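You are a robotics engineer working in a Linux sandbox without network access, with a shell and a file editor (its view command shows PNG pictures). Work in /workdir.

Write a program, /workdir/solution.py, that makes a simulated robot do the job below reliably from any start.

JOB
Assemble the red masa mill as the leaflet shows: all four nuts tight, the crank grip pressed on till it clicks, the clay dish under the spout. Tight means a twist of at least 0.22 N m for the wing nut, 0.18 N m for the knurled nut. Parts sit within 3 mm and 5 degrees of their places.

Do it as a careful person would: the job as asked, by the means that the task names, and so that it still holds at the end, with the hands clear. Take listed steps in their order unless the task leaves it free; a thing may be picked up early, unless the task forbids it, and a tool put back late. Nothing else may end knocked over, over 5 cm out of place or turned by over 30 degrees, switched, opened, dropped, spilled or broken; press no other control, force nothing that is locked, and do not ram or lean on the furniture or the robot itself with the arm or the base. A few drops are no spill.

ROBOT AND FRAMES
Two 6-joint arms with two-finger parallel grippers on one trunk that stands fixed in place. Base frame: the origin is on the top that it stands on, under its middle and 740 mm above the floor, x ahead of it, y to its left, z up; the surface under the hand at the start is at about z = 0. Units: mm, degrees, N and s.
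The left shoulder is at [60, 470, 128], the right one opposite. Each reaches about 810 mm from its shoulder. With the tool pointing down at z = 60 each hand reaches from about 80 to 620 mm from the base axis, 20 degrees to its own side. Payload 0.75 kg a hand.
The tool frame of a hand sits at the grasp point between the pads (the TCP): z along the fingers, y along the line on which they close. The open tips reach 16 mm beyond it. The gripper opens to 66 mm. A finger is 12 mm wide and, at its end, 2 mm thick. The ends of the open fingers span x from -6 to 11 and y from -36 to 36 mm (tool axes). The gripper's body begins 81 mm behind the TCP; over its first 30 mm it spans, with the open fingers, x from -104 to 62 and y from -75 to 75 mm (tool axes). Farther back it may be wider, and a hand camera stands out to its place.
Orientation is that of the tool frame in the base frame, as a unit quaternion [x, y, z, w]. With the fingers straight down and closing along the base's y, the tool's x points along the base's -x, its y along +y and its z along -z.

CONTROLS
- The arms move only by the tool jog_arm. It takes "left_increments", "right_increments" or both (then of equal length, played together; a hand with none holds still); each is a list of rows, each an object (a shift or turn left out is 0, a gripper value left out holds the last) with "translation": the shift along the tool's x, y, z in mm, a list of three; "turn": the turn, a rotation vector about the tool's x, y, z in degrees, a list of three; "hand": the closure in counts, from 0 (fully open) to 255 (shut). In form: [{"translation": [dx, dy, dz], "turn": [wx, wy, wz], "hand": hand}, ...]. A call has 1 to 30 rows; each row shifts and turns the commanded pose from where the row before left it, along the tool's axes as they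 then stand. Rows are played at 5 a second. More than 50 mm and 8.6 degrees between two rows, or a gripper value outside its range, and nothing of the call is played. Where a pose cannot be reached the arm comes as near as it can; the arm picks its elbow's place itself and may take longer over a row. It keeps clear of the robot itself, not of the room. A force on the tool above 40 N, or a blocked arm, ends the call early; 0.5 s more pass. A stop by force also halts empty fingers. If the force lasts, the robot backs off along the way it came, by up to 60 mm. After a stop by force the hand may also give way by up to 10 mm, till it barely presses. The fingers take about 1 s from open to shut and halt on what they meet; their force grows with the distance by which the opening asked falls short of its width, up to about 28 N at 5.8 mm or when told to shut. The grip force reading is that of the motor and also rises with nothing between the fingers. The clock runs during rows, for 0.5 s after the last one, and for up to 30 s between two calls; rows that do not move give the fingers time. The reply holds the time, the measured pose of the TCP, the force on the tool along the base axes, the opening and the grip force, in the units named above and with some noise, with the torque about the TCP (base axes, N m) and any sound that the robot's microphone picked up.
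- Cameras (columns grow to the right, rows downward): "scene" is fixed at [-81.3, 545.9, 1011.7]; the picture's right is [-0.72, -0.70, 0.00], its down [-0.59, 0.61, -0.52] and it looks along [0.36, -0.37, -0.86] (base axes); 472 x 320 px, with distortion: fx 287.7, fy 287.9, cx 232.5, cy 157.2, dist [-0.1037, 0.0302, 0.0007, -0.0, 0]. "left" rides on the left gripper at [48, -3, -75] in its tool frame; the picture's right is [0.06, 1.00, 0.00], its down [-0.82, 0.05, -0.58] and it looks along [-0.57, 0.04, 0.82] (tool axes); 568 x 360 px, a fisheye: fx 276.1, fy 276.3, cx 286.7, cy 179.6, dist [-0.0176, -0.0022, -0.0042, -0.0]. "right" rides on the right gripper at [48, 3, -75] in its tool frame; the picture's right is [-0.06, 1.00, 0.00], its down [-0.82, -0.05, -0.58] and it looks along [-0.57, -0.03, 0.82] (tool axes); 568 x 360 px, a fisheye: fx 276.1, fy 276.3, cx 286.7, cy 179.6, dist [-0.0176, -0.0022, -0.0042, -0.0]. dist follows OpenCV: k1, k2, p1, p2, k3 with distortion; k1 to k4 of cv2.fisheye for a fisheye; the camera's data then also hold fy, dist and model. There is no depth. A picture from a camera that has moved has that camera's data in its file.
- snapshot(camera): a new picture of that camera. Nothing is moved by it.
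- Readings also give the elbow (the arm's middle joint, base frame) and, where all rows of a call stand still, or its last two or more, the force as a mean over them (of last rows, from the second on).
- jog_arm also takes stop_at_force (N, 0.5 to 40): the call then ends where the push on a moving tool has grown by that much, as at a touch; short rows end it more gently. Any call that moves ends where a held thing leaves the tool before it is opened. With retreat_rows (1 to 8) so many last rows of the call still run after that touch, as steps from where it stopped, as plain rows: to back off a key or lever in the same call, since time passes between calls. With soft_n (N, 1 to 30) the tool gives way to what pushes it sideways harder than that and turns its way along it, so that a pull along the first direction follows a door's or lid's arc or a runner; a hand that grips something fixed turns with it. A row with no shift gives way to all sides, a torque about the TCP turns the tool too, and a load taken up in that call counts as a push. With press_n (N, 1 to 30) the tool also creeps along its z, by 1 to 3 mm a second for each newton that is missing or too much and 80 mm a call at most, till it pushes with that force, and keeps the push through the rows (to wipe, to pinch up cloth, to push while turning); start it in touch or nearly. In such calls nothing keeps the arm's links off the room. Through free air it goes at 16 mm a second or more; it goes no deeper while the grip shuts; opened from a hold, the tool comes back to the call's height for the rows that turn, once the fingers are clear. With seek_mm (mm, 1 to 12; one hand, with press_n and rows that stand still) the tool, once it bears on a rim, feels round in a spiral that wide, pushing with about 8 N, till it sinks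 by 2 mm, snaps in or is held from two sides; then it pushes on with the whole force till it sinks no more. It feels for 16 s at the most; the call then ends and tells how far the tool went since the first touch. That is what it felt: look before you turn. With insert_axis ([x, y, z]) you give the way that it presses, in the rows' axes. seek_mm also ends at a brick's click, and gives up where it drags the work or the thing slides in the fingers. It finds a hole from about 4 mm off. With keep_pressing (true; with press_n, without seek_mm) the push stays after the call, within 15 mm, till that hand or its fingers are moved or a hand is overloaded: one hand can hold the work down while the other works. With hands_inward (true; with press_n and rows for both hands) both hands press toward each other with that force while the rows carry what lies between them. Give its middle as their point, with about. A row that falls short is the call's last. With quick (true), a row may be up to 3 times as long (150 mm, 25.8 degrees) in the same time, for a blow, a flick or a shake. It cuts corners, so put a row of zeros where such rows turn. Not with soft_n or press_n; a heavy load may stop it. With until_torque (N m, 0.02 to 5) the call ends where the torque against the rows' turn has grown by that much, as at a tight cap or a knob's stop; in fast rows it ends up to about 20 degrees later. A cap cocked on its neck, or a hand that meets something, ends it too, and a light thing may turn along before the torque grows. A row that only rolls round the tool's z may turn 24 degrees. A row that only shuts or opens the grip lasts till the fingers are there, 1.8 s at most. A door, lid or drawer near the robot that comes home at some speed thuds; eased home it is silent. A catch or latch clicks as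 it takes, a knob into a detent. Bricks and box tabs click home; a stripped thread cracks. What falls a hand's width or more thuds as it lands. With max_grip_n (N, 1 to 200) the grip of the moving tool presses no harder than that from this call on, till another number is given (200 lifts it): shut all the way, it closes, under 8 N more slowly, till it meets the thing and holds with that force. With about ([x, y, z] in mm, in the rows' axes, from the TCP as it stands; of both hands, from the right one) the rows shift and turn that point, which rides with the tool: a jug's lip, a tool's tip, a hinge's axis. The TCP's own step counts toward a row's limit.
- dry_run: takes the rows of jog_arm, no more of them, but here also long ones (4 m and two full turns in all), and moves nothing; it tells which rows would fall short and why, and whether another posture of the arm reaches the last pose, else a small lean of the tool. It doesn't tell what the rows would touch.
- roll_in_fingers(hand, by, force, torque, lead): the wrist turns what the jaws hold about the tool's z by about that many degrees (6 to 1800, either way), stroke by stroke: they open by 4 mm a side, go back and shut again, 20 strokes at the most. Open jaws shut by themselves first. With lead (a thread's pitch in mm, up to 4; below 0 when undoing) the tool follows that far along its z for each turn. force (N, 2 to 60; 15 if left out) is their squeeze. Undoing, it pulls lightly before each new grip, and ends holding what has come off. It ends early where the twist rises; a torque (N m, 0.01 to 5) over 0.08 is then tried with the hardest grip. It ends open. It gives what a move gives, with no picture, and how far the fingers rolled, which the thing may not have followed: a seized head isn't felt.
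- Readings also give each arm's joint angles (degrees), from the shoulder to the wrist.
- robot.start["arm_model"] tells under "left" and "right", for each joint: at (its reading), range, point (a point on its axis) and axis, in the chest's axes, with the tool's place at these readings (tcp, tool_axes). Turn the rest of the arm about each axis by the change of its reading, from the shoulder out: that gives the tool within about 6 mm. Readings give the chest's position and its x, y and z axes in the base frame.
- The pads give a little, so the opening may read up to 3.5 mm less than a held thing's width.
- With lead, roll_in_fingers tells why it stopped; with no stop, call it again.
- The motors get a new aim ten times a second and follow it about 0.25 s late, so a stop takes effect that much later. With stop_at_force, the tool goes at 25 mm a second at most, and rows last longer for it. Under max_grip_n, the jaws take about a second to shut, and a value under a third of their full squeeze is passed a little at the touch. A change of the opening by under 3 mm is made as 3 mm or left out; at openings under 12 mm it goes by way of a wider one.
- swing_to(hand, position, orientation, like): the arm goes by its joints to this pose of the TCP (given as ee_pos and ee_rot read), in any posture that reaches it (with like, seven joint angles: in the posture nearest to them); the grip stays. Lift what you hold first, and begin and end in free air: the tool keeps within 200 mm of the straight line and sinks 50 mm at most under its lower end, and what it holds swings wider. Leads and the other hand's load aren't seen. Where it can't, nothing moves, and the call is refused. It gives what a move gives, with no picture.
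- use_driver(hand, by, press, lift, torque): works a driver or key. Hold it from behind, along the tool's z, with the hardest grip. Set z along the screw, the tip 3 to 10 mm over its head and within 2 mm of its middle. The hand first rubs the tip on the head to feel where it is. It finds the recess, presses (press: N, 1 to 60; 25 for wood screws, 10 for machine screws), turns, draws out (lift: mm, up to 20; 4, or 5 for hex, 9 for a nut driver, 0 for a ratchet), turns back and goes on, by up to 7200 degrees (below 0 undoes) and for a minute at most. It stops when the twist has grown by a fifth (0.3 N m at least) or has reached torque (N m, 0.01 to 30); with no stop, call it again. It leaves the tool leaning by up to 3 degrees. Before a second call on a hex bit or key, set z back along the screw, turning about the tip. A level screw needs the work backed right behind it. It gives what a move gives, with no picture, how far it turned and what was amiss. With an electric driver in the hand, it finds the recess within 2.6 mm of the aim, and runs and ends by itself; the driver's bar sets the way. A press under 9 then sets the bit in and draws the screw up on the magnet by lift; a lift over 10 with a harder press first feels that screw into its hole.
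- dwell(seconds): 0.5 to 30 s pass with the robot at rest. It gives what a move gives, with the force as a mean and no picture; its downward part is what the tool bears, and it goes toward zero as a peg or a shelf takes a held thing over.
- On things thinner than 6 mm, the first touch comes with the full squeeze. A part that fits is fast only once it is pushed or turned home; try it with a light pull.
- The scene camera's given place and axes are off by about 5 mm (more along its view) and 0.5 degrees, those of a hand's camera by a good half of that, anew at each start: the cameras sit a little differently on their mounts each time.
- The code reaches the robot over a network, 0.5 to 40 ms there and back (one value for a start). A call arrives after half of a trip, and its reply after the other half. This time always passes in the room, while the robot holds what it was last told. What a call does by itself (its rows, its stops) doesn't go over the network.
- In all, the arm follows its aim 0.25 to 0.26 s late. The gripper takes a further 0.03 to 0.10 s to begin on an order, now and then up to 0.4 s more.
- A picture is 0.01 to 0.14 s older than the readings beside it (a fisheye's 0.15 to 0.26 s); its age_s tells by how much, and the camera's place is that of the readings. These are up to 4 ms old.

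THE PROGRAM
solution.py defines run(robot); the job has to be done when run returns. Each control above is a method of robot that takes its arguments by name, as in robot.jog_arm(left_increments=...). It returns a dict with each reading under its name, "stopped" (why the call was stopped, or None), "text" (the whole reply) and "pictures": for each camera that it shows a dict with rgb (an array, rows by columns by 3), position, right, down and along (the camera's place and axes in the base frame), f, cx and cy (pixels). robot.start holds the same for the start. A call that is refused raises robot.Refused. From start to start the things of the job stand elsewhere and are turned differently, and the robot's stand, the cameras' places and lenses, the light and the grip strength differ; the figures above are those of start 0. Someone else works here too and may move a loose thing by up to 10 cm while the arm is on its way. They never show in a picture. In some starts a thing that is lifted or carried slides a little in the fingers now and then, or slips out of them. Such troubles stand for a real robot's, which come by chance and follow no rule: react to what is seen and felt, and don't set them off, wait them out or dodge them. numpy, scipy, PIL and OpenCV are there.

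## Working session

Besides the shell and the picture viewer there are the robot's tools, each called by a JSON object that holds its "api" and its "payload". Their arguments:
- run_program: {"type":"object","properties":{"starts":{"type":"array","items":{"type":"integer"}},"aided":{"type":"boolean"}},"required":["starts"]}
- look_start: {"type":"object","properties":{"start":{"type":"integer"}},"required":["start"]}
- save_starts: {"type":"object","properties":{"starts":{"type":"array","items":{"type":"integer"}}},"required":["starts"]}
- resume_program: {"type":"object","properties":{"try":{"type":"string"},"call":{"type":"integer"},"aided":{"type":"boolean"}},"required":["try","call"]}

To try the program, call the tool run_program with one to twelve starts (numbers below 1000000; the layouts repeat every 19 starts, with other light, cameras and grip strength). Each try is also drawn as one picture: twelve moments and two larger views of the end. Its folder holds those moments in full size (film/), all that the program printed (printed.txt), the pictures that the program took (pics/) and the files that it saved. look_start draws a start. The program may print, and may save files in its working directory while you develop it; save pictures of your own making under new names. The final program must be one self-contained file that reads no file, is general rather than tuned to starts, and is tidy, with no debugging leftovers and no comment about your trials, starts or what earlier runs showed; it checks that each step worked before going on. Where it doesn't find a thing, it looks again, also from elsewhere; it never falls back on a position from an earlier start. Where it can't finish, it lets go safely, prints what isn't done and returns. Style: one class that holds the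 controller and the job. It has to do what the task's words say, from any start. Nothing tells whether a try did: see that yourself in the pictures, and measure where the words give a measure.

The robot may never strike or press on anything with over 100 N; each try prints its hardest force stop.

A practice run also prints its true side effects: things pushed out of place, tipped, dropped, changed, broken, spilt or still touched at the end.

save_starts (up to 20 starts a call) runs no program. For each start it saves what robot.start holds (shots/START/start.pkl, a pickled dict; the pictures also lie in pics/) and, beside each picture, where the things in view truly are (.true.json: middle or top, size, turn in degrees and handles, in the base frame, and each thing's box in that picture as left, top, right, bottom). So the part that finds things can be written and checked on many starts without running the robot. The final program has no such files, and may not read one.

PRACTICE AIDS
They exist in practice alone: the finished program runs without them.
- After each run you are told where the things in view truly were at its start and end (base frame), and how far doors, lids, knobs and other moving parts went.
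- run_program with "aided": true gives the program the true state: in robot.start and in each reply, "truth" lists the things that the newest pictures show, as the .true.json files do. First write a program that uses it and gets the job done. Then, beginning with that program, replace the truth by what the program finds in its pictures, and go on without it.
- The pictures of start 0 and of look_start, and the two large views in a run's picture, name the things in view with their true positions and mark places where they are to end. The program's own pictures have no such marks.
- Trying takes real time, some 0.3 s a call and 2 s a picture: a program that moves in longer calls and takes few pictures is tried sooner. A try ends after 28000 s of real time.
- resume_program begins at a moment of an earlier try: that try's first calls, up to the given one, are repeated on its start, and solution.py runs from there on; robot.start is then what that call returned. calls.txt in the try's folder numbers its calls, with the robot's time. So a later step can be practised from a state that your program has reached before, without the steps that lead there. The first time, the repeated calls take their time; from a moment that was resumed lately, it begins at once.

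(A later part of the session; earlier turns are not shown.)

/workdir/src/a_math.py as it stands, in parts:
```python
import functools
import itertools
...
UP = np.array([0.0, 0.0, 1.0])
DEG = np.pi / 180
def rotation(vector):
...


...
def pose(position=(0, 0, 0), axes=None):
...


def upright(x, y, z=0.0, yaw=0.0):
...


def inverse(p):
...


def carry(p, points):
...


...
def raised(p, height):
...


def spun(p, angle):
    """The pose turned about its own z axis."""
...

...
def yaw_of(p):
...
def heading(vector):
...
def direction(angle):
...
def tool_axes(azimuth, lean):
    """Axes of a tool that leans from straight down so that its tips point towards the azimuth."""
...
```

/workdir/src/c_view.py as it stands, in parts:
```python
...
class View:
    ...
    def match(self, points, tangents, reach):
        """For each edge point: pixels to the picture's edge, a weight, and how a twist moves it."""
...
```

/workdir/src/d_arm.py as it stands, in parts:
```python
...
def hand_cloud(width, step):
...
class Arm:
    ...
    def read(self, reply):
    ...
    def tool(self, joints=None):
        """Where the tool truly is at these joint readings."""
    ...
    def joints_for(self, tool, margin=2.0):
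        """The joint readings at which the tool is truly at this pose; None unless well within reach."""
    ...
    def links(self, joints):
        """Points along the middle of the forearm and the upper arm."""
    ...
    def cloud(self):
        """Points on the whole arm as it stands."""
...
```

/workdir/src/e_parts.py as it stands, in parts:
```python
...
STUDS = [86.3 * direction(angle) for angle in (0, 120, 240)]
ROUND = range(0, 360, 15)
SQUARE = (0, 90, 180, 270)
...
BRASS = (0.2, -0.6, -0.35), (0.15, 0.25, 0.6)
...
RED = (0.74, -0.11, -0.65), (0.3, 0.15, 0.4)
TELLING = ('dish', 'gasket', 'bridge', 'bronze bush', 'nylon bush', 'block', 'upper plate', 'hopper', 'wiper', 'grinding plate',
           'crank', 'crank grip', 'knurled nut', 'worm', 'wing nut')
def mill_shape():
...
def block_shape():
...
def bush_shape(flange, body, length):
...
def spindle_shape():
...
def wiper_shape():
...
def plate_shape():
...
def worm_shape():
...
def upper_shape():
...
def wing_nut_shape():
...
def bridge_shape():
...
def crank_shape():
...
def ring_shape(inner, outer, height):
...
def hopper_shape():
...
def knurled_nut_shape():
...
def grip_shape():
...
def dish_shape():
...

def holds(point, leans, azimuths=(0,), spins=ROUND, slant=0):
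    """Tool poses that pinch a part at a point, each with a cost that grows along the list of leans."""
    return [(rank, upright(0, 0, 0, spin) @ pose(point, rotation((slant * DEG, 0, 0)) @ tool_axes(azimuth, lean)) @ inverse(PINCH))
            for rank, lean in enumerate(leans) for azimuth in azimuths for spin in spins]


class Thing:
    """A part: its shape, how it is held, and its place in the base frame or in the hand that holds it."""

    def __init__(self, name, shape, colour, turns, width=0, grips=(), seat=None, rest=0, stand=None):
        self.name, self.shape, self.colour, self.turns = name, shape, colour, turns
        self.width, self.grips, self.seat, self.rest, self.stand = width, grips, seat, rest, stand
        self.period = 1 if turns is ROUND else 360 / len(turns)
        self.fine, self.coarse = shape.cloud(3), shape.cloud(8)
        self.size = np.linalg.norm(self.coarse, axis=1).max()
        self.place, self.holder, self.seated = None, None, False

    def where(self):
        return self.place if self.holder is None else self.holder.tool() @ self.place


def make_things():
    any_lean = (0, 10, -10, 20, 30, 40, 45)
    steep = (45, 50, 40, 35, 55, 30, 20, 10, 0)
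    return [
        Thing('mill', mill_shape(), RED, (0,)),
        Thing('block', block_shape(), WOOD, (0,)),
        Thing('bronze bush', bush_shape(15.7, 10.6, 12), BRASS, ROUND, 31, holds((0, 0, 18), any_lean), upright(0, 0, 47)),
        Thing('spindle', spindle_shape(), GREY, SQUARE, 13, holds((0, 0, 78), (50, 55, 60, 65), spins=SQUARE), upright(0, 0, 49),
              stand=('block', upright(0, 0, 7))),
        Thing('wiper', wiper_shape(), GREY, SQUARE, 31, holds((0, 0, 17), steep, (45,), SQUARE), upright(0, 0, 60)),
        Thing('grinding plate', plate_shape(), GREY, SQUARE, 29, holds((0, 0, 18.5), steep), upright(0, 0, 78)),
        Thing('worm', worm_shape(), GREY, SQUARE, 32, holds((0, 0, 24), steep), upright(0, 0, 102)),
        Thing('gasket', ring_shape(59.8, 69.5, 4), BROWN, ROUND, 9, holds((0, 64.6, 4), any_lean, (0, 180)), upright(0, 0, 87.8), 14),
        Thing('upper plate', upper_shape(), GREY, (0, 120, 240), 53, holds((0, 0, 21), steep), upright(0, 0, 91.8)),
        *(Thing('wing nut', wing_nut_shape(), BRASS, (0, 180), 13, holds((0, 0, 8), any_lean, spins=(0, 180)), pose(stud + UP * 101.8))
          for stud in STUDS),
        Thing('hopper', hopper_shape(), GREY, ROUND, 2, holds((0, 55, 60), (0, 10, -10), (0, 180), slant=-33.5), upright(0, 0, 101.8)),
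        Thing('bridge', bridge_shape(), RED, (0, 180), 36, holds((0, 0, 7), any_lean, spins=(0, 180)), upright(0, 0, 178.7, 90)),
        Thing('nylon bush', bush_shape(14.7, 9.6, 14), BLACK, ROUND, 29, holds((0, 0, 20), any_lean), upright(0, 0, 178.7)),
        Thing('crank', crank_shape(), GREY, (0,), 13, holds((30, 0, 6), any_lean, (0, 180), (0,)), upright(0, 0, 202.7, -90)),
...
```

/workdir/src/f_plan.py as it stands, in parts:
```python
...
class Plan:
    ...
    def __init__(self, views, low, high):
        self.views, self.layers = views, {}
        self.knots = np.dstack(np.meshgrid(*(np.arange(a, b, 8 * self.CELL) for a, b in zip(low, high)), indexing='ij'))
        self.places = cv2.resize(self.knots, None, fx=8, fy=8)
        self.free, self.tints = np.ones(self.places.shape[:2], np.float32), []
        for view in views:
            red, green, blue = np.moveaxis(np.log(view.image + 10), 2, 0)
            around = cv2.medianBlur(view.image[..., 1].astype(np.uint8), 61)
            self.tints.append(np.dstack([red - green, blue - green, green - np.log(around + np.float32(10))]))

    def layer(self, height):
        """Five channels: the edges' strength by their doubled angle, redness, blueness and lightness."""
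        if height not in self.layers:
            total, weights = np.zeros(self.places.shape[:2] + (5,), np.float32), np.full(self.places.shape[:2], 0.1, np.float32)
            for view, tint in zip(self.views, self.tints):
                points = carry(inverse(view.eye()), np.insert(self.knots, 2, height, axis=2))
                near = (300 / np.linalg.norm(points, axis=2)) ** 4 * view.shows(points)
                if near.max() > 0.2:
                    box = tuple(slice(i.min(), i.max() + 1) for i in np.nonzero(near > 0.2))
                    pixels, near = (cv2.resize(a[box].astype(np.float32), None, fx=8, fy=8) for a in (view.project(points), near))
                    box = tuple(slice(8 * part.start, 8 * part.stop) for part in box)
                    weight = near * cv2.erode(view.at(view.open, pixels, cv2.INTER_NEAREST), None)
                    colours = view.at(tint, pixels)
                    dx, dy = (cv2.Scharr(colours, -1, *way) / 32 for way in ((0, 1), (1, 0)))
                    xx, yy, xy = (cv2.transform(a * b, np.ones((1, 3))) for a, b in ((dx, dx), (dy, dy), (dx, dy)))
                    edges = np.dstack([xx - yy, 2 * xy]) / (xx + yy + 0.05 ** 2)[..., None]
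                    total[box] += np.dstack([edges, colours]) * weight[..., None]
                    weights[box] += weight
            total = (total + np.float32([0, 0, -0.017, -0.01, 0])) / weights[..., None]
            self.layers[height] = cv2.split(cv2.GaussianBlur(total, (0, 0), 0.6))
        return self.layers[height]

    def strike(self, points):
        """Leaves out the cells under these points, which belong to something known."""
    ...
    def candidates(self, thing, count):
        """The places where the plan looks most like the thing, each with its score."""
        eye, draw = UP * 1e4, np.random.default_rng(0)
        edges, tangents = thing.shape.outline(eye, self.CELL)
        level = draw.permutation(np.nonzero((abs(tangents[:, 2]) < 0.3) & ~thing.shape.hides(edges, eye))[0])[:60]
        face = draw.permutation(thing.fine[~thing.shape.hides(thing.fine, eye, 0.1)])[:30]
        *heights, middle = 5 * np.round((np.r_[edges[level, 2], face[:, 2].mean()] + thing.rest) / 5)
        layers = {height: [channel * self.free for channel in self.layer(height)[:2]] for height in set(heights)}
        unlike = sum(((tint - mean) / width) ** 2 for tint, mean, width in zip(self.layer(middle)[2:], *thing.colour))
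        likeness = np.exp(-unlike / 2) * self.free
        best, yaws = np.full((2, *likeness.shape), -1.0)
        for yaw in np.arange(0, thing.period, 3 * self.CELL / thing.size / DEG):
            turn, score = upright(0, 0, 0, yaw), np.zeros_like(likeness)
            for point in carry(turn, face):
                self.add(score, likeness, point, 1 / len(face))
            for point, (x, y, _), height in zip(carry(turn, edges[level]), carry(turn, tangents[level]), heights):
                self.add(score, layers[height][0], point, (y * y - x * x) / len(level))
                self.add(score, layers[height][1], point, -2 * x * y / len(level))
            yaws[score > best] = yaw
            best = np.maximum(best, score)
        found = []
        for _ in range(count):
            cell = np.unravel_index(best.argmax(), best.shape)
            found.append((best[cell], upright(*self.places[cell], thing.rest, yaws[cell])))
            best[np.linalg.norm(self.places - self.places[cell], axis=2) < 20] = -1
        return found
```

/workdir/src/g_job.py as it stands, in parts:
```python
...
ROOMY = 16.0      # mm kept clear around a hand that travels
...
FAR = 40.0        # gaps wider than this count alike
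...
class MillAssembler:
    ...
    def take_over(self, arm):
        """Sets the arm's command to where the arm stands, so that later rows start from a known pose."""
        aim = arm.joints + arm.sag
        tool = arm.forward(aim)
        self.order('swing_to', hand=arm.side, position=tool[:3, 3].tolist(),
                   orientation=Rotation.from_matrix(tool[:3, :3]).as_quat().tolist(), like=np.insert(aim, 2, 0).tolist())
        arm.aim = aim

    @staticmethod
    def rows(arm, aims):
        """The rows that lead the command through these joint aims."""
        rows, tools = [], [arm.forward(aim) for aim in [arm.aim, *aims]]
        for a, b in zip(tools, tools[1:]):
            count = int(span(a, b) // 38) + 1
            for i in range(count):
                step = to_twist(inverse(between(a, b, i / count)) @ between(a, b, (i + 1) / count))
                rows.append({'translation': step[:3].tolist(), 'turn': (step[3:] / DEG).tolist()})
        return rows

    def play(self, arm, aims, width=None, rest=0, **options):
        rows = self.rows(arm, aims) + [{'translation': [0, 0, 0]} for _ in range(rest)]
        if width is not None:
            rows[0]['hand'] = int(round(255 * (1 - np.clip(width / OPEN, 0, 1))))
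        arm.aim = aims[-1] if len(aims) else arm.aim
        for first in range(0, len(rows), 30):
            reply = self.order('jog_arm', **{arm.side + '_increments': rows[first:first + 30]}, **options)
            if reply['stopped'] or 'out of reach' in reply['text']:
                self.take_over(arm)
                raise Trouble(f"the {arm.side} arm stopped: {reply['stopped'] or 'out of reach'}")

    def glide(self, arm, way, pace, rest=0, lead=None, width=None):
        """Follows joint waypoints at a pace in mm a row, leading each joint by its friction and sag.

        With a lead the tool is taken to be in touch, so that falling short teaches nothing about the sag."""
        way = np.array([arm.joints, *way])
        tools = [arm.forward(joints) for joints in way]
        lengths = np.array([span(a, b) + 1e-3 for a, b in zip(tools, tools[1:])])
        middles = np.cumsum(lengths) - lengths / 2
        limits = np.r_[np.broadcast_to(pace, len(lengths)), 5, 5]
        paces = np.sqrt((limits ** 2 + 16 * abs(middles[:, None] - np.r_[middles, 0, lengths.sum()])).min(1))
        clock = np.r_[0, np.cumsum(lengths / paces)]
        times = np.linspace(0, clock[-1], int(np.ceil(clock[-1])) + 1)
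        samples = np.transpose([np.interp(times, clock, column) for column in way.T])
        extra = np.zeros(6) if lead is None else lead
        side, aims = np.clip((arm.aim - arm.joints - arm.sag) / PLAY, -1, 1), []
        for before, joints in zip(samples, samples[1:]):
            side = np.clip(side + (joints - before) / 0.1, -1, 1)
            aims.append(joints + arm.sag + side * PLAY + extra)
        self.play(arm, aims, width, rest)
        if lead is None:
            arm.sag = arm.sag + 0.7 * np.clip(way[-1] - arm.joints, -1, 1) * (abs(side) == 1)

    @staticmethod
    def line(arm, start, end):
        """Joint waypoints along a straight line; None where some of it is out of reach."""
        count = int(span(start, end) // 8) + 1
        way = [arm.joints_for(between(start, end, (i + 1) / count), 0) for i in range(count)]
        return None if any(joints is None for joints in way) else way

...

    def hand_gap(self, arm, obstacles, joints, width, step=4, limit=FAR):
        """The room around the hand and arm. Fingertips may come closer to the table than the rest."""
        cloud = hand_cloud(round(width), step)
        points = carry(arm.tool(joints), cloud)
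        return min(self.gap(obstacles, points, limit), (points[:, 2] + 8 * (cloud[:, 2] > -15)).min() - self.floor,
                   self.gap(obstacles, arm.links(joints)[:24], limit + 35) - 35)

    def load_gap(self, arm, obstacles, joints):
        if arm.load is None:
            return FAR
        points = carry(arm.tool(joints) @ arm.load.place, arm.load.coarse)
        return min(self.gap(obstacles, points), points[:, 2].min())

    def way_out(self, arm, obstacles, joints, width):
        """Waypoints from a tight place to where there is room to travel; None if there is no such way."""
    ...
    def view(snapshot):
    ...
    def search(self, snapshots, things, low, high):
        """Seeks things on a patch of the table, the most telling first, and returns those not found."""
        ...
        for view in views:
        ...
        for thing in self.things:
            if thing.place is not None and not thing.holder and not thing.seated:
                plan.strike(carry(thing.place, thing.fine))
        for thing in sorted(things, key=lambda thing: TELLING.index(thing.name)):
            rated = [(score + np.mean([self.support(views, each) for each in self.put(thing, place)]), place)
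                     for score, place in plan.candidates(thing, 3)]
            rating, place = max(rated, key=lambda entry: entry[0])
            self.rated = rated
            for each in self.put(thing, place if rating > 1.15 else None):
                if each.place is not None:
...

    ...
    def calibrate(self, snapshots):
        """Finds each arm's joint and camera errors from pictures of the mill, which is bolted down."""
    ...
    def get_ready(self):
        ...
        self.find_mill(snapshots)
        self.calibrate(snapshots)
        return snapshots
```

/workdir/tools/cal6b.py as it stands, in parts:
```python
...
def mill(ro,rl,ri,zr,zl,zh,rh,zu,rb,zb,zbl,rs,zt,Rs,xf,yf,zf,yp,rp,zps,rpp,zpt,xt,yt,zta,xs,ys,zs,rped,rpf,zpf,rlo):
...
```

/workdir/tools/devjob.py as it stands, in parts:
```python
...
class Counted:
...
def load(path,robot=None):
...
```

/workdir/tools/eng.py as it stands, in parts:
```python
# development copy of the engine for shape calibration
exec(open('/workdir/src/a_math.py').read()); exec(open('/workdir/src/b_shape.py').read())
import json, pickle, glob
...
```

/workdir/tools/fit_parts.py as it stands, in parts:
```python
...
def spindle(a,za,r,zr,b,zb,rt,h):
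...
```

View /workdir/v/a.png

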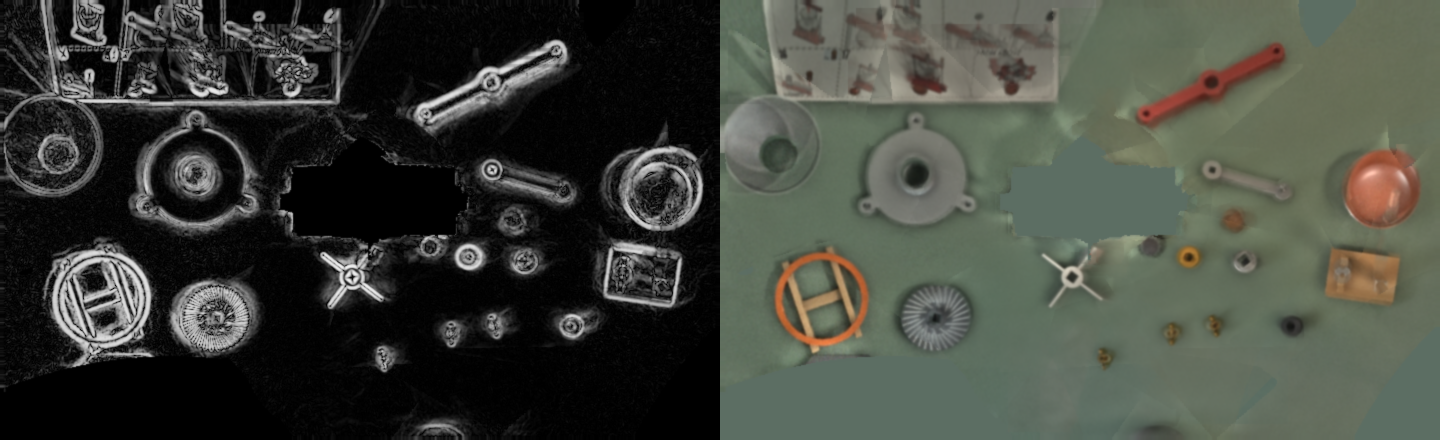

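```bash
cd /workdir && python - <<'E'
p='src/f_plan.py'; s=open(p).read()
s=s.replace("""            self.tints.append(np.dstack([red - green, blue - green, green - np.log(around + np.float32(10))]))
""","""            tint = np.dstack([red - green, blue - green, green - np.log(around + np.float32(10))])
            table = tint[(view.open > 0) & (red - green < -0.06) & (blue < green)]
            self.tints.append(tint - np.median(table, axis=0) if len(table) > 3000 else tint)
""")
s=s.replace("""            total = (total + np.float32([0, 0, -0.017, -0.01, 0])) / weights[..., None]
            self.layers[height] = cv2.split(cv2.GaussianBlur(total, (0, 0), 0.6))""","""            self.layers[height] = cv2.split(cv2.GaussianBlur(total / weights[..., None], (0, 0), 0.6))""")
open(p,'w').write(s)
p='src/g_job.py'; s=open(p).read()
s=s.replace("""            if thing.place is not None and not thing.holder and not thing.seated:
                plan.strike(carry(thing.place, thing.fine))""","""            if thing.place is not None and not thing.holder:
                points = carry(thing.place, thing.fine)
                plan.strike(points[points[:, 2] < 45])""").replace("rating > 1.15","rating > 1.05").replace("plan.candidates(thing, 3)","plan.candidates(thing, 4)")
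open(p,'w').write(s)
p='src/e_parts.py'; s=open(p).read()
a=s.index("BRASS ="); b=s.index("TELLING")
s=s[:a]+'''BRASS = (0.37, -0.5, -0.35), (0.15, 0.25, 0.6)
WOOD = (0.31, -0.16, -0.04), (0.12, 0.15, 0.3)
GREY = (0.13, 0.07, 0), (0.07, 0.09, 0.4)
BLACK = (0.1, 0.14, -0.95), (0.08, 0.1, 0.35)
BROWN = (0.57, -0.2, -0.25), (0.2, 0.17, 0.4)
RED = (0.9, 0, -0.65), (0.3, 0.15, 0.4)
'''+s[b:]
s=s.replace("'hopper', 'wiper', 'grinding plate',","'hopper', 'grinding plate', 'wiper',")
open(p,'w').write(s)
E
cat > tools/f5sum.py <<'E'
import re
for f in ('/workdir/v/o1.txt','/workdir/v/o2.txt'):
    for l in open(f):
        l=l.rstrip()
        if l.startswith('start'): print('\n'+l[:8],end=' ')
        elif 'crank grip' in l[:17] or 'knurled' in l[:17]: print(' '.join(l.split('|')[0].split()[1:]),'/',l.split('|')[1].split()[0],end='; ')
        elif l.startswith('  '):
            a=l[17:].split('|'); r=[float(x.split()[0]) for x in a]
            if 'ok' not in a[0] or r[0]<1.25 or (r[0]-r[1]<0.1 and 'wing' not in l): print('\n   !!',l,end=' ')
        elif not re.match(r'[\d.]+$',l): print(l)
E
(python -u tools/f5.py 0 1 2 3 4 5 6 7 8 9 > v/o1.txt 2>&1 & python -u tools/f5.py 10 11 12 13 14 15 16 17 18 > v/o2.txt 2>&1; wait); python tools/f5sum.py
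```

```text
start 0  grip 1.37 [297. -86.] / 0.96; nut 1.43 [297. -16.] / 1.06; 
start 1  grip 1.70 [ 383. -112.] / 0.71; nut 1.61 [284. 23.] / 1.07; 
start 2  
   !!   crank          1.68 ok([ 0.  5. -3.],1) | 1.58 [ 476. -178.] grip 1.74 [359. -94.] / 0.94; nut 1.39 [320. -2.] / 1.09; 
start 3  grip 1.57 [285. 17.] / 0.95; nut 1.55 [317. -53.] / 1.22; 
start 4  grip 1.71 [302. 4.] / 1.00; nut 1.55 [225. 76.] / 1.18; 
start 5  grip 1.78 [468. -4.] / 0.71; nut 1.79 [285. -20.] / 1.31; 
start 6  grip 1.63 [351. -94.] / 0.68; nut 1.56 [317. -44.] / 1.02; 
start 7  grip 1.44 [461. -14.] / 0.88; nut 1.57 [297. 28.] / 0.98; 
start 8  grip 1.74 [ 380. -131.] / 0.99; nut 1.47 [344. -49.] / 1.21; 
start 9  grip 1.80 [ 432. -118.] / 1.09; nut 1.57 [312. 20.] / 1.20; 
start 10 grip 1.78 [ 374. -109.] / 1.07; nut 1.59 [308. 22.] / 1.30; 
start 11 grip 1.60 [ 366. -113.] / 0.96; nut 1.41 [314. 25.] / 1.08; 
start 12 grip 1.59 [456. 11.] / 0.85; nut 1.65 [266. 34.] / 1.06; 
start 13 grip 1.78 [ 360. -118.] / 1.02; nut 1.30 [323. 8.] / 1.08; 
start 14 
   !!   grinding plate 1.17 ok([ 2.  1. -0.],23) | 0.72 [294. 331.] grip 1.72 [ 363. -116.] / 1.02; nut 1.57 [302. 14.] / 1.09; 
start 15 grip 1.69 [474. 4.] / 1.01; nut 1.66 [293. 1.] / 1.26; 
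start 16 grip 1.65 [287. -74.] / 1.15; nut 1.66 [270. 28.] / 1.27; 
start 17 grip 1.79 [ 347. -127.] / 1.04; nut 1.47 [288. 23.] / 1.30; 
start 18 grip 1.79 [ 416. -100.] / 0.63; nut 1.63 [287. -5.] / 1.00; 
```

```bash
cd /workdir
python - <<'E'
p='/workdir/src/g_job.py'; s=open(p).read()
s=s.replace('''        self.calibrate(snapshots)
        return snapshots
''','''        self.calibrate(snapshots)
        return snapshots

    # Choosing grips ----------------------------------------------------------------------------

    def strain(self, arm, obstacles, tool, width):
        """What speaks against a tool pose: little room and awkward joints. Infinite where it cannot be."""
        joints = arm.joints_for(tool, 4)
        gap = 0 if joints is None else self.hand_gap(arm, obstacles, joints, width, 3, 12)
        if gap < 2.5:
            return np.inf
        return 250 / gap ** 2 - 1.7 + (joints[3] / 70) ** 2 + (joints[5] / 130) ** 4 + (28 / joints[2]) ** 4 + (22 / joints[4]) ** 4

    def landing(self, arm, obstacles, thing, tool, drop):
        """The strain of setting a thing down, and how far above its goal it has to be let go."""
        if arm.joints_for(raised(tool, thing.rise if drop is not None else 40), 1) is None:
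            return np.inf, 0
        heights = np.arange(0, thing.rise if drop is not None else 1, 6)
        strains = np.array([self.strain(arm, obstacles, raised(tool, height), thing.width + 7) for height in heights])
        costs = np.maximum.accumulate(strains[::-1])[::-1] + np.where(heights <= (drop or 0), heights / 4, np.inf)
        return costs.min(), heights[costs.argmin()]

    def choose(self, arm, thing, start, goals, drop=None):
        """The best way to take a thing from its start to one of the goals: cost, grip, goal and drop."""
        obstacles, best, landings = self.obstacles(arm, [thing]), (np.inf, None, None, 0), {}
        takes = sorted(((rank + self.strain(arm, obstacles, start @ grip, thing.width + 12), grip) for rank, grip in thing.grips),
                       key=lambda take: take[0])
        for cost, grip in takes:
            if cost >= best[0]:
                break
            if self.way_out(arm, obstacles, arm.joints_for(start @ grip), thing.width + 12) is None:
                continue
            for goal in goals:
                key = np.round(goal @ grip + 1e-4, 2).tobytes()
                if key not in landings:
                    landings[key] = self.landing(arm, obstacles, thing, goal @ grip, drop)
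                if cost + landings[key][0] < best[0]:
                    best = cost + landings[key][0], grip, goal, landings[key][1]
        return best
''')
open(p,'w').write(s)
E
cat > tools/p1.py <<'E'
exec(open('/workdir/tools/devjob.py').read())
def found(n):
    s=load(f'/workdir/v/found{n}.pkl',Counted(type('R',(),dict(start={},Refused=None))))
    for a,b in zip(s.things,make_things()):
        for k,v in vars(b).items():
            if k!='place': setattr(a,k,v)
    s.floor=0; return s
def describe(T):
    z=T[:3,2]; lean=np.degrees(np.arccos(-z[2])); return 'lean %.0f az %.0f camup %d'%(lean,heading(z) if lean>1 else heading(-T[:3,0]),T[2,0]>0.01)
if __name__=='__main__':
  os.chdir('/workdir/v')
  RISE={'bronze bush':40,'spindle':50,'wiper':175,'grinding plate':165,'worm':140,'gasket':155,'upper plate':150,'wing nut':30,'hopper':140,'bridge':65,'nylon bush':65,'crank':40,'washer':26,'knurled nut':24,'crank grip':34,'dish':20}
  for n in map(int,sys.argv[1:]):
    s=found(n); print('start',n)
    for a in s.arms: a.joints=a.joints_for(pose(a.shoulder*(1,1,0)+260*direction(15*np.sign(a.shoulder[1]))+UP*290,tool_axes(15*np.sign(a.shoulder[1]),20)))
    for th in s.things[2:]:
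        th.rise=RISE[th.name]
        if th.name in('wiper','grinding plate','worm','upper plate'):
            pt={'wiper':17,'grinding plate':18.5,'worm':24,'upper plate':21}[th.name]
            th.grips=holds((0,0,pt),(45,-45,-40,50,40,35,55,30),*(((45,),SQUARE) if th.name=='wiper' else ()))
        if th.turns is ROUND: th.place=th.place@upright(0,0,0,-yaw_of(th.place))
        goals=[spun(s.mill.place@th.seat,t) for t in th.turns]; out=[]; t=time.time()
        for a in s.arms:
            c,g,goal,d=s.choose(a,th,th.place,goals,50 if th.name in('wiper','grinding plate','worm','bronze bush') else 0)
            out.append('%s %.1f [%s -> %s] drop %d'%(a.side[0],c,describe(th.place@g),describe(goal@g),d) if g is not None else a.side[0]+' none')
        print('  %-14s'%th.name,th.place[:2,3].round(),' | '.join(out),'%.0fs'%(time.time()-t))
        th.place=goals[0]; th.seated=True
E
timeout 550 python -u tools/p1.py 4
```

```text
start 4
  bronze bush    [342. -51.] l 7.9 [lean 10 az 30 camup 1 -> lean 10 az 165 camup 1] drop 12 | r 7.7 [lean 30 az 90 camup 0 -> lean 30 az 60 camup 0] drop 12 4s
  spindle        [ 165. -297.] l none | r none 0s
  wiper          [245. 173.] l none | r none 0s
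  grinding plate [281. 332.] l 2.3 [lean 45 az 72 camup 1 -> lean 45 az 0 camup 1] drop 0 | r none 2s
  worm           [ 304. -119.] l 1.9 [lean 45 az -96 camup 0 -> lean 45 az 0 camup 0] drop 0 | r 3.8 [lean 45 az -156 camup 1 -> lean 45 az 30 camup 1] drop 0 2s
  gasket         [240. 508.] l none | r none 13s
  upper plate    [437. 356.] l 2.2 [lean 45 az 105 camup 1 -> lean 45 az -15 camup 1] drop 0 | r none 2s
  wing nut       [ 226. -109.] l none | r none 0s
  wing nut       [185. -24.] l 38.9 [lean 20 az 130 camup 0 -> lean 20 az 0 camup 0] drop 0 | r none 0s
  wing nut       [129. -30.] l none | r 38.1 [lean 20 az 146 camup 0 -> lean 20 az 0 camup 0] drop 0 0s
  hopper         [454. 584.] l 0.5 [lean 33 az -105 camup 0 -> lean 34 az -60 camup 0] drop 0 | r none 2s
  bridge         [ 616. -197.] l none | r 9.8 [lean 45 az 82 camup 0 -> lean 45 az 90 camup 0] drop 0 0s
  nylon bush     [ 363. -102.] l none | r none 4s
  crank          [495. -33.] l none | r 10.2 [lean 40 az 84 camup 0 -> lean 40 az 90 camup 0] drop 0 0s
  washer         [ 146. -255.] l none | r none 1s
  knurled nut    [225.  75.] l 5.5 [lean 0 az -60 camup 0 -> lean 0 az 45 camup 0] drop 0 | r 15.0 [lean 40 az 105 camup 0 -> lean 40 az 75 camup 0] drop 0 2s
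  crank grip     [301.   4.] l 5.2 [lean 30 az -15 camup 0 -> lean 30 az -60 camup 0] drop 0 | r 4.3 [lean 20 az 0 camup 0 -> lean 20 az 45 camup 0] drop 0 1s
  dish           [ 340. -285.] l none | r 0.3 [lean 17 az -90 camup 0 -> lean 17 az 60 camup 0] drop 0 1s
```

```bash
cd /workdir && python - <<'E'
p='/workdir/src/e_parts.py'; s=open(p).read()
a=s.index("def holds(")
s=s[:a]+'''def holds(point, leans, azimuths=(0,), spins=ROUND, slant=0):
    """Tool poses that pinch a part at a point, each with a cost that grows along the list of leans."""
    return [(rank / 2, upright(0, 0, 0, spin) @ pose(point, rotation((slant * DEG, 0, 0)) @ tool_axes(azimuth, lean)) @ inverse(PINCH))
            for rank, lean in enumerate(leans) for azimuth in azimuths for spin in spins]


@dataclasses.dataclass(eq=False)
class Thing:
    """A part: its looks, how it is held and fitted, and its place in the base frame or in a hand."""

    name: str
    shape: Shape
    colour: tuple
    period: float = 0       # the turn after which it looks the same; 0 if it is round
    width: float = 0        # between the fingers
    grips: list = ()
    seat: np.ndarray = None     # in the mill's frame
    turns: tuple = ROUND    # the turns at which it fits its seat
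    gates: tuple = ()       # heights over the seat at which it enters a narrow fit
    drop: float = 0         # how far above the seat the fingers may have to let go
    rest: float = 0         # its height as it lies ready
    stand: tuple = None     # what it lies ready on, and where on that
    place: np.ndarray = None
    holder: Arm = None
    seated: bool = False

    def __post_init__(self):
        self.fine, self.coarse = self.shape.cloud(3), self.shape.cloud(8)
        self.size = np.linalg.norm(self.coarse, axis=1).max()

    def where(self):
        return self.place if self.holder is None else self.holder.tool() @ self.place


def make_things():
    any_lean, steep = (0, 10, -10, 20, -20, 30, 40, 45), (-45, -40, 45, 50, -50, 40, 35, 55, 30, 20)
    return [
        Thing('mill', mill_shape(), RED, 360),
        Thing('block', block_shape(), WOOD, 360),
        Thing('bronze bush', bush_shape(15.7, 10.6, 12), BRASS, 0, 31, holds((0, 0, 19.5), any_lean), upright(0, 0, 47), gates=(12,)),
        Thing('spindle', spindle_shape(), GREY, 90, 13, holds((0, 0, 78), (55, 50, 60, 65), spins=SQUARE), upright(0, 0, 49, 45),
              (0, 90, 180, 270, 10, 100, 190, 280, -10, 80, 170, 260), (20,), stand=('block', upright(0, 0, 7))),
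        Thing('wiper', wiper_shape(), GREY, 90, 31, holds((0, 0, 15), steep, (45,), SQUARE), upright(0, 0, 60), SQUARE, (133, 69.7), 50),
        Thing('grinding plate', plate_shape(), GREY, 90, 29, holds((0, 0, 19.5), steep), upright(0, 0, 78), SQUARE, (124, 60.7), 40),
        Thing('worm', worm_shape(), GREY, 90, 32, holds((0, 0, 24), steep), upright(0, 0, 102), SQUARE, (100, 36.7), 20),
        Thing('gasket', ring_shape(59.8, 69.5, 4), BROWN, 0, 9, holds((0, 64.6, 3), any_lean, (0, 180)), upright(0, 0, 87.8),
              drop=10, rest=14),
        Thing('upper plate', upper_shape(), GREY, 120, 53, holds((0, 0, 21), steep), upright(0, 0, 91.8), (0, 120, 240), (44, 22.2)),
        *(Thing('wing nut', wing_nut_shape(), BRASS, 180, 13, holds((0, 0, 8), any_lean, spins=(0, 180)), pose(stud + UP * 101.8),
                gates=(12.2,)) for stud in STUDS),
        Thing('hopper', hopper_shape(), GREY, 0, 2, holds((0, 55, 60), (0, 10, -10), (0, 180), slant=-33.5), upright(0, 0, 101.8),
              gates=(20,)),
        Thing('bridge', bridge_shape(), RED, 180, 36, holds((0, 0, 8), any_lean, spins=(0, 180)), upright(0, 0, 178.7, 90), (0, 180),
              (18,)),
        Thing('nylon bush', bush_shape(14.7, 9.6, 14), BLACK, 0, 29, holds((0, 0, 21.5), any_lean), upright(0, 0, 178.7),
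              gates=(36.7, 23.3, 14)),
        Thing('crank', crank_shape(), GREY, 360, 13, holds((30, 0, 6.5), any_lean, (0, 180), (0,)), upright(0, 0, 202.7), SQUARE,
              (28.3, 12.7)),
        Thing('washer', ring_shape(3.4, 11.9, 3), GREY, 0, 23, holds((0, 0, 2), any_lean), upright(0, 0, 216.7), gates=(14.3,),
              drop=8, stand=('block', upright(-48.5, 0, 37))),
        Thing('knurled nut', knurled_nut_shape(), BLACK, 0, 27, holds((0, 0, 8), any_lean), upright(0, 0, 219.7), gates=(11.3,)),
        Thing('crank grip', grip_shape(), BROWN, 0, 24, holds((0, 0, 20), any_lean), upright(0, -110.5, 211.6), gates=(20.6,)),
        Thing('dish', dish_shape(), BROWN, 0, 3, holds((0, 50.5, 29), (0, 10, 20, -10), (0, 180), slant=-17), upright(-110, 0, 0)),
    ]
'''
open(p,'w').write(s)
p='/workdir/src/a_math.py'; s=open(p).read(); s=s.replace("import functools","import dataclasses\nimport functools"); open(p,'w').write(s)
p='/workdir/src/f_plan.py'; s=open(p).read(); s=s.replace("np.arange(0, thing.period, 3","np.arange(0, thing.period or 1, 3"); open(p,'w').write(s)
p='/workdir/src/g_job.py'; s=open(p).read()
a=s.index("    def landing(self")
s=s[:a]+'''    @staticmethod
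    def headroom(obstacles, thing, place):
        """How far a thing has to be raised from a place to be free of all that is beside it and through it."""
        points = carry(place, thing.fine)
        beside = cKDTree(points[:, :2]).query(obstacles.data[:, :2], distance_upper_bound=12)[0] < 12
        return max(obstacles.data[beside & (obstacles.data[:, 2] < 260), 2].max(initial=0) - place[2, 3], 0) + ROOMY

    def landing(self, arm, obstacles, thing, tool, rise, drop):
        """The strain of setting a thing down, and how far above its goal it has to be let go."""
        if arm.joints_for(raised(tool, rise), 1) is None:
            return np.inf, 0
        worst, best = 0, (np.inf, 0)
        for height in np.r_[np.arange(0, drop + 1, 4), np.arange(drop + 6, rise, 8)][::-1]:
            worst = max(worst, self.strain(arm, obstacles, raised(tool, height), thing.width + 7))
            if worst == np.inf:
                break
            best = min(best, (worst + height / 4, height)) if height <= drop else best
        return best

    def choose(self, arm, thing, start, goals, drop=0):
        """The best way to take a thing from its start to one of the goals: cost, grip, goal and drop."""
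        obstacles, best, landings = self.obstacles(arm, [thing]), (np.inf, None, None, 0), {}
        rise = self.headroom(obstacles, thing, goals[0])
        takes = sorted(((rank + self.strain(arm, obstacles, start @ grip, thing.width + 12), grip) for rank, grip in thing.grips),
                       key=lambda take: take[0])
        for cost, grip in takes:
            if cost >= best[0]:
                break
            if self.way_out(arm, obstacles, arm.joints_for(start @ grip), thing.width + 12) is None:
                continue
            for goal in goals:
                key = np.round(goal @ grip + 1e-4, 2).tobytes()
                if key not in landings:
                    landings[key] = self.landing(arm, obstacles, thing, goal @ grip, rise, drop)
                if cost + landings[key][0] < best[0]:
                    best = cost + landings[key][0], grip, goal, landings[key][1]
        return best

    def seat_of(self, thing):
        """Where a part belongs. Those with a square hole take their turn from the spindle."""
        turn = yaw_of(inverse(self.mill.place) @ self.named['spindle'].place) if thing.turns == SQUARE else 0
        return self.mill.place @ spun(thing.seat, turn)
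'''
open(p,'w').write(s)
p='/workdir/tools/devjob.py'; s=open(p).read()
s=s.replace("for k,v in vars(b).items():\n                if k not in ('place','holder','seated') or not hasattr(a,k): setattr(a,k,v)","for k,v in vars(b).items():\n                if k not in ('place','holder','seated')+(('stand','rest') if 'gates' in vars(a) and k in ('stand','rest') and a.place is not None else ()): setattr(a,k,v)")
open(p,'w').write(s)
E
cat > tools/p1.py <<'E'
exec(open('/workdir/tools/devjob.py').read())
def found(n):
    s=load(f'/workdir/v/found{n}.pkl',Counted(type('R',(),dict(start={},Refused=None))))
    for a,b in zip(s.things,make_things()):
        for k,v in vars(b).items():
            if k!='place': setattr(a,k,v)
    s.floor=0; return s
def describe(T):
    z=T[:3,2]; lean=np.degrees(np.arccos(-z[2])); return '%s%.0f@%.0f'%('-' if T[2,0]>0.01 else '',lean,heading(z) if lean>1 else heading(-T[:3,0]))
if __name__=='__main__':
  os.chdir('/workdir/v')
  for n in map(int,sys.argv[1:]):
    s=found(n); print('start',n)
    for a in s.arms: a.joints=a.joints_for(pose(a.shoulder*(1,1,0)+260*direction(15*np.sign(a.shoulder[1]))+UP*290,tool_axes(15*np.sign(a.shoulder[1]),20)))
    for th in s.things[2:]:
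        if not th.period: th.place=upright(*th.place[:3,3])
        goals=[spun(s.seat_of(th),t) for t in th.turns]; out=[]; t=time.time()
        for a in s.arms:
            c,g,goal,d=s.choose(a,th,th.place,goals,th.drop); ob=s.obstacles(a,[th])
            if g is not None: out.append('%s %.1f [%s -> %s] drop %d'%(a.side[0],c,describe(th.place@g),describe(goal@g),d))
            else:
                rise=s.headroom(ob,th,goals[0])
                pk=min(r+s.strain(a,ob,th.place@g,th.width+12) for r,g in th.grips); ld=min(r+s.landing(a,ob,th,goals[0]@spun(np.eye(4),0)@g,rise,th.drop)[0] for r,g in th.grips) if a.side=='left' else -1
                out.append('%s none(pick %.1f land %.1f)'%(a.side[0],pk,ld))
        print('  %-14s'%th.name,th.place[:2,3].round(),' | '.join(out),'%.0fs'%(time.time()-t))
        th.place=goals[0]; th.seated=True
E
timeout 550 python -u tools/p1.py 4
```

```text
start 4
  bronze bush    [342. -51.] l 24.7 [0@-120 -> 0@-15] drop 0 | r none(pick 0.3 land -1.0) 4s
  spindle        [ 165. -297.] l none(pick inf land inf) | r 5.3 [55@-153 -> 55@35] drop 0 0s
  wiper          [245. 173.] l 25.9 [20@-58 -> 20@0] drop 28 | r none(pick inf land -1.0) 0s
  grinding plate [281. 332.] l 1.8 [-45@57 -> -45@30] drop 0 | r none(pick inf land -1.0) 2s
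  worm           [ 304. -119.] l 3.8 [35@-81 -> 35@-30] drop 0 | r 4.3 [-45@159 -> -45@30] drop 0 4s
  gasket         [240. 508.] l 34.1 [20@75 -> 20@-60] drop 8 | r none(pick inf land -1.0) 2s
  upper plate    [437. 356.] l 1.1 [-45@105 -> -45@-15] drop 0 | r none(pick inf land -1.0) 1s
  wing nut       [ 226. -109.] l none(pick inf land 22.3) | r none(pick 0.6 land -1.0) 0s
  wing nut       [185. -24.] l 33.6 [-20@130 -> -20@15] drop 0 | r none(pick 0.9 land -1.0) 1s
  wing nut       [129. -30.] l none(pick inf land 13.9) | r 33.0 [20@146 -> 20@-15] drop 0 1s
  hopper         [454. 584.] l 0.5 [33@-105 -> 34@-60] drop 0 | r none(pick inf land -1.0) 1s
  bridge         [ 616. -197.] l none(pick inf land 0.7) | r 6.9 [45@82 -> 45@90] drop 0 0s
  nylon bush     [ 363. -102.] l 24.0 [20@-30 -> 20@-30] drop 0 | r 41.4 [45@135 -> 45@45] drop 0 4s
  crank          [495. -33.] l none(pick inf land 2.0) | r 7.0 [40@84 -> 40@45] drop 0 0s
  washer         [ 146. -255.] l none(pick inf land 6.3) | r 21.6 [40@180 -> 40@45] drop 8 2s
  knurled nut    [225.  75.] l 6.1 [10@-45 -> 10@0] drop 0 | r 13.0 [40@105 -> 40@75] drop 0 2s
  crank grip     [301.   4.] l 3.6 [30@45 -> 30@-60] drop 0 | r 2.4 [20@0 -> 20@45] drop 0 1s
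  dish           [ 340. -285.] l none(pick inf land 0.1) | r 0.4 [17@-90 -> 17@60] drop 0 5s
```

```bash
cd /workdir && python - <<'E'
p='/workdir/src/g_job.py'; s=open(p).read()
a=s.index("    def hand_gap("); b=s.index("    def load_gap(")
s=s[:a]+'''    def hand_gap(self, arm, obstacles, joints, width, step=4, limit=FAR):
        """The room around the hand and arm. Fingertips need less of it than the rest."""
        cloud = hand_cloud(round(width), step)
        points = carry(arm.tool(joints), cloud)
        gaps = np.minimum(obstacles.query(points, distance_upper_bound=limit)[0], points[:, 2] - self.floor)
        gaps += np.clip(cloud[:, 2] / 2, 0, 6) * (gaps > 1.8)
        return min(gaps.min(), limit, self.gap(obstacles, arm.links(joints)[:24], limit + 35) - 35)

'''+s[b:]
s+='''
    def handover(self, thing, goals):
        """A free spot where the right hand can put a thing down and the left hand take it: cost and both ways."""
        obstacles, spots, best = self.obstacles(self.left, [thing]), [], (np.inf, None)
        for x, y, yaw in itertools.product(range(170, 300, 25), range(-60, 180, 25), range(0, thing.period or 1, 30)):
            room = self.gap(obstacles, carry(upright(x, y, 0, yaw), thing.coarse), 80)
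            spots += [(np.hypot(x - 230, y - 50) / 8 - room, upright(x, y, 0, yaw))] * (room > 15)
        for _, spot in sorted(spots, key=lambda spot: spot[0])[:40:2]:
            onward = self.choose(self.left, thing, spot, goals, thing.drop)[0]
            if onward < best[0]:
                way = self.choose(self.right, thing, thing.place, [spot] if thing.period else [spun(spot, turn) for turn in ROUND], 4)
                best = min(best, (way[0] + onward, way), key=lambda option: option[0])
            if best[0] < 10 + thing.drop:
                break
        return best
'''
open(p,'w').write(s)
p='/workdir/tools/p1.py'; s=open(p).read()
s=s.replace("        print('  %-14s'","""            if a.side=='left' and c<10+th.drop/2: break
        else:
            if th.name not in('spindle','dish'):
                c,w=s.handover(th,goals); out.append('stage %.1f'%c+(' %s [%s -> %s] %.1f'%(w[2][:2,3],describe(th.place@w[1]),describe(w[2]@w[1]),w[0]) if w else ''))
        print('  %-14s'""")
open(p,'w').write(s)
E
(timeout 550 python -u tools/p1.py 4 8 > v/o1.txt 2>&1 & timeout 550 python -u tools/p1.py 13 18 > v/o2.txt 2>&1; wait); cat v/o1.txt v/o2.txt
```

```text
start 4
  bronze bush    [342. -51.] l 4.3 [-10@15 -> -10@165] drop 0 1s
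  spindle        [ 165. -297.] l none(pick inf land inf) | r 5.3 [55@-153 -> 55@35] drop 0 0s
  wiper          [245. 173.] l 25.9 [20@-58 -> 20@0] drop 28 0s
  grinding plate [281. 332.] l 1.1 [-45@57 -> -45@30] drop 0 2s
  worm           [ 304. -119.] l 3.0 [45@-51 -> 45@0] drop 0 1s
  gasket         [240. 508.] l 5.7 [-20@165 -> -20@75] drop 8 3s
  upper plate    [437. 356.] l 1.1 [-45@105 -> -45@-15] drop 0 1s
Traceback (most recent call last):
  File "/workdir/tools/p1.py", line 28, in <module>
    c,w=s.handover(th,goals); out.append('stage %.1f'%c+(' %s [%s -> %s] %.1f'%(w[2][:2,3],describe(th.place@w[1]),describe(w[2]@w[1]),w[0]) if w else ''))
        ~~~~~~~~~~^^^^^^^^^^
  File "/workdir/src/g_job.py", line 504, in handover
    spots += [(np.hypot(x - 230, y - 50) / 8 - room, upright(x, y, 0, yaw))] * (room > 15)
             ~~~~~~~~~~~~~~~~~~~~~~~~~~~~~~~~~~~~~~~~~~~~~~~~~~~~~~~~~~~~~~~~^~~~~~~~~~~~~
TypeError: can't multiply sequence by non-int of type 'numpy.bool'
start 13
  bronze bush    [308. -50.] l 1.4 [0@-105 -> 0@-15] drop 0 1s
  spindle        [ 276. -332.] l none(pick inf land inf) | r 4.7 [55@-97 -> 55@35] drop 0 0s
  wiper          [278. 126.] l 9.5 [-45@-82 -> -45@0] drop 12 1s
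  grinding plate [216. 330.] l 1.1 [-45@65 -> -45@30] drop 0 2s
  worm           [ 301. -134.] l 3.4 [45@-79 -> 45@15] drop 0 1s
  gasket         [245. 501.] l 5.7 [-20@165 -> -20@75] drop 8 3s
  upper plate    [431. 360.] l 1.3 [-45@107 -> -45@-15] drop 0 1s
Traceback (most recent call last):
  File "/workdir/tools/p1.py", line 28, in <module>
    c,w=s.handover(th,goals); out.append('stage %.1f'%c+(' %s [%s -> %s] %.1f'%(w[2][:2,3],describe(th.place@w[1]),describe(w[2]@w[1]),w[0]) if w else ''))
        ~~~~~~~~~~^^^^^^^^^^
  File "/workdir/src/g_job.py", line 504, in handover
    spots += [(np.hypot(x - 230, y - 50) / 8 - room, upright(x, y, 0, yaw))] * (room > 15)
             ~~~~~~~~~~~~~~~~~~~~~~~~~~~~~~~~~~~~~~~~~~~~~~~~~~~~~~~~~~~~~~~~^~~~~~~~~~~~~
TypeError: can't multiply sequence by non-int of type 'numpy.bool'
```

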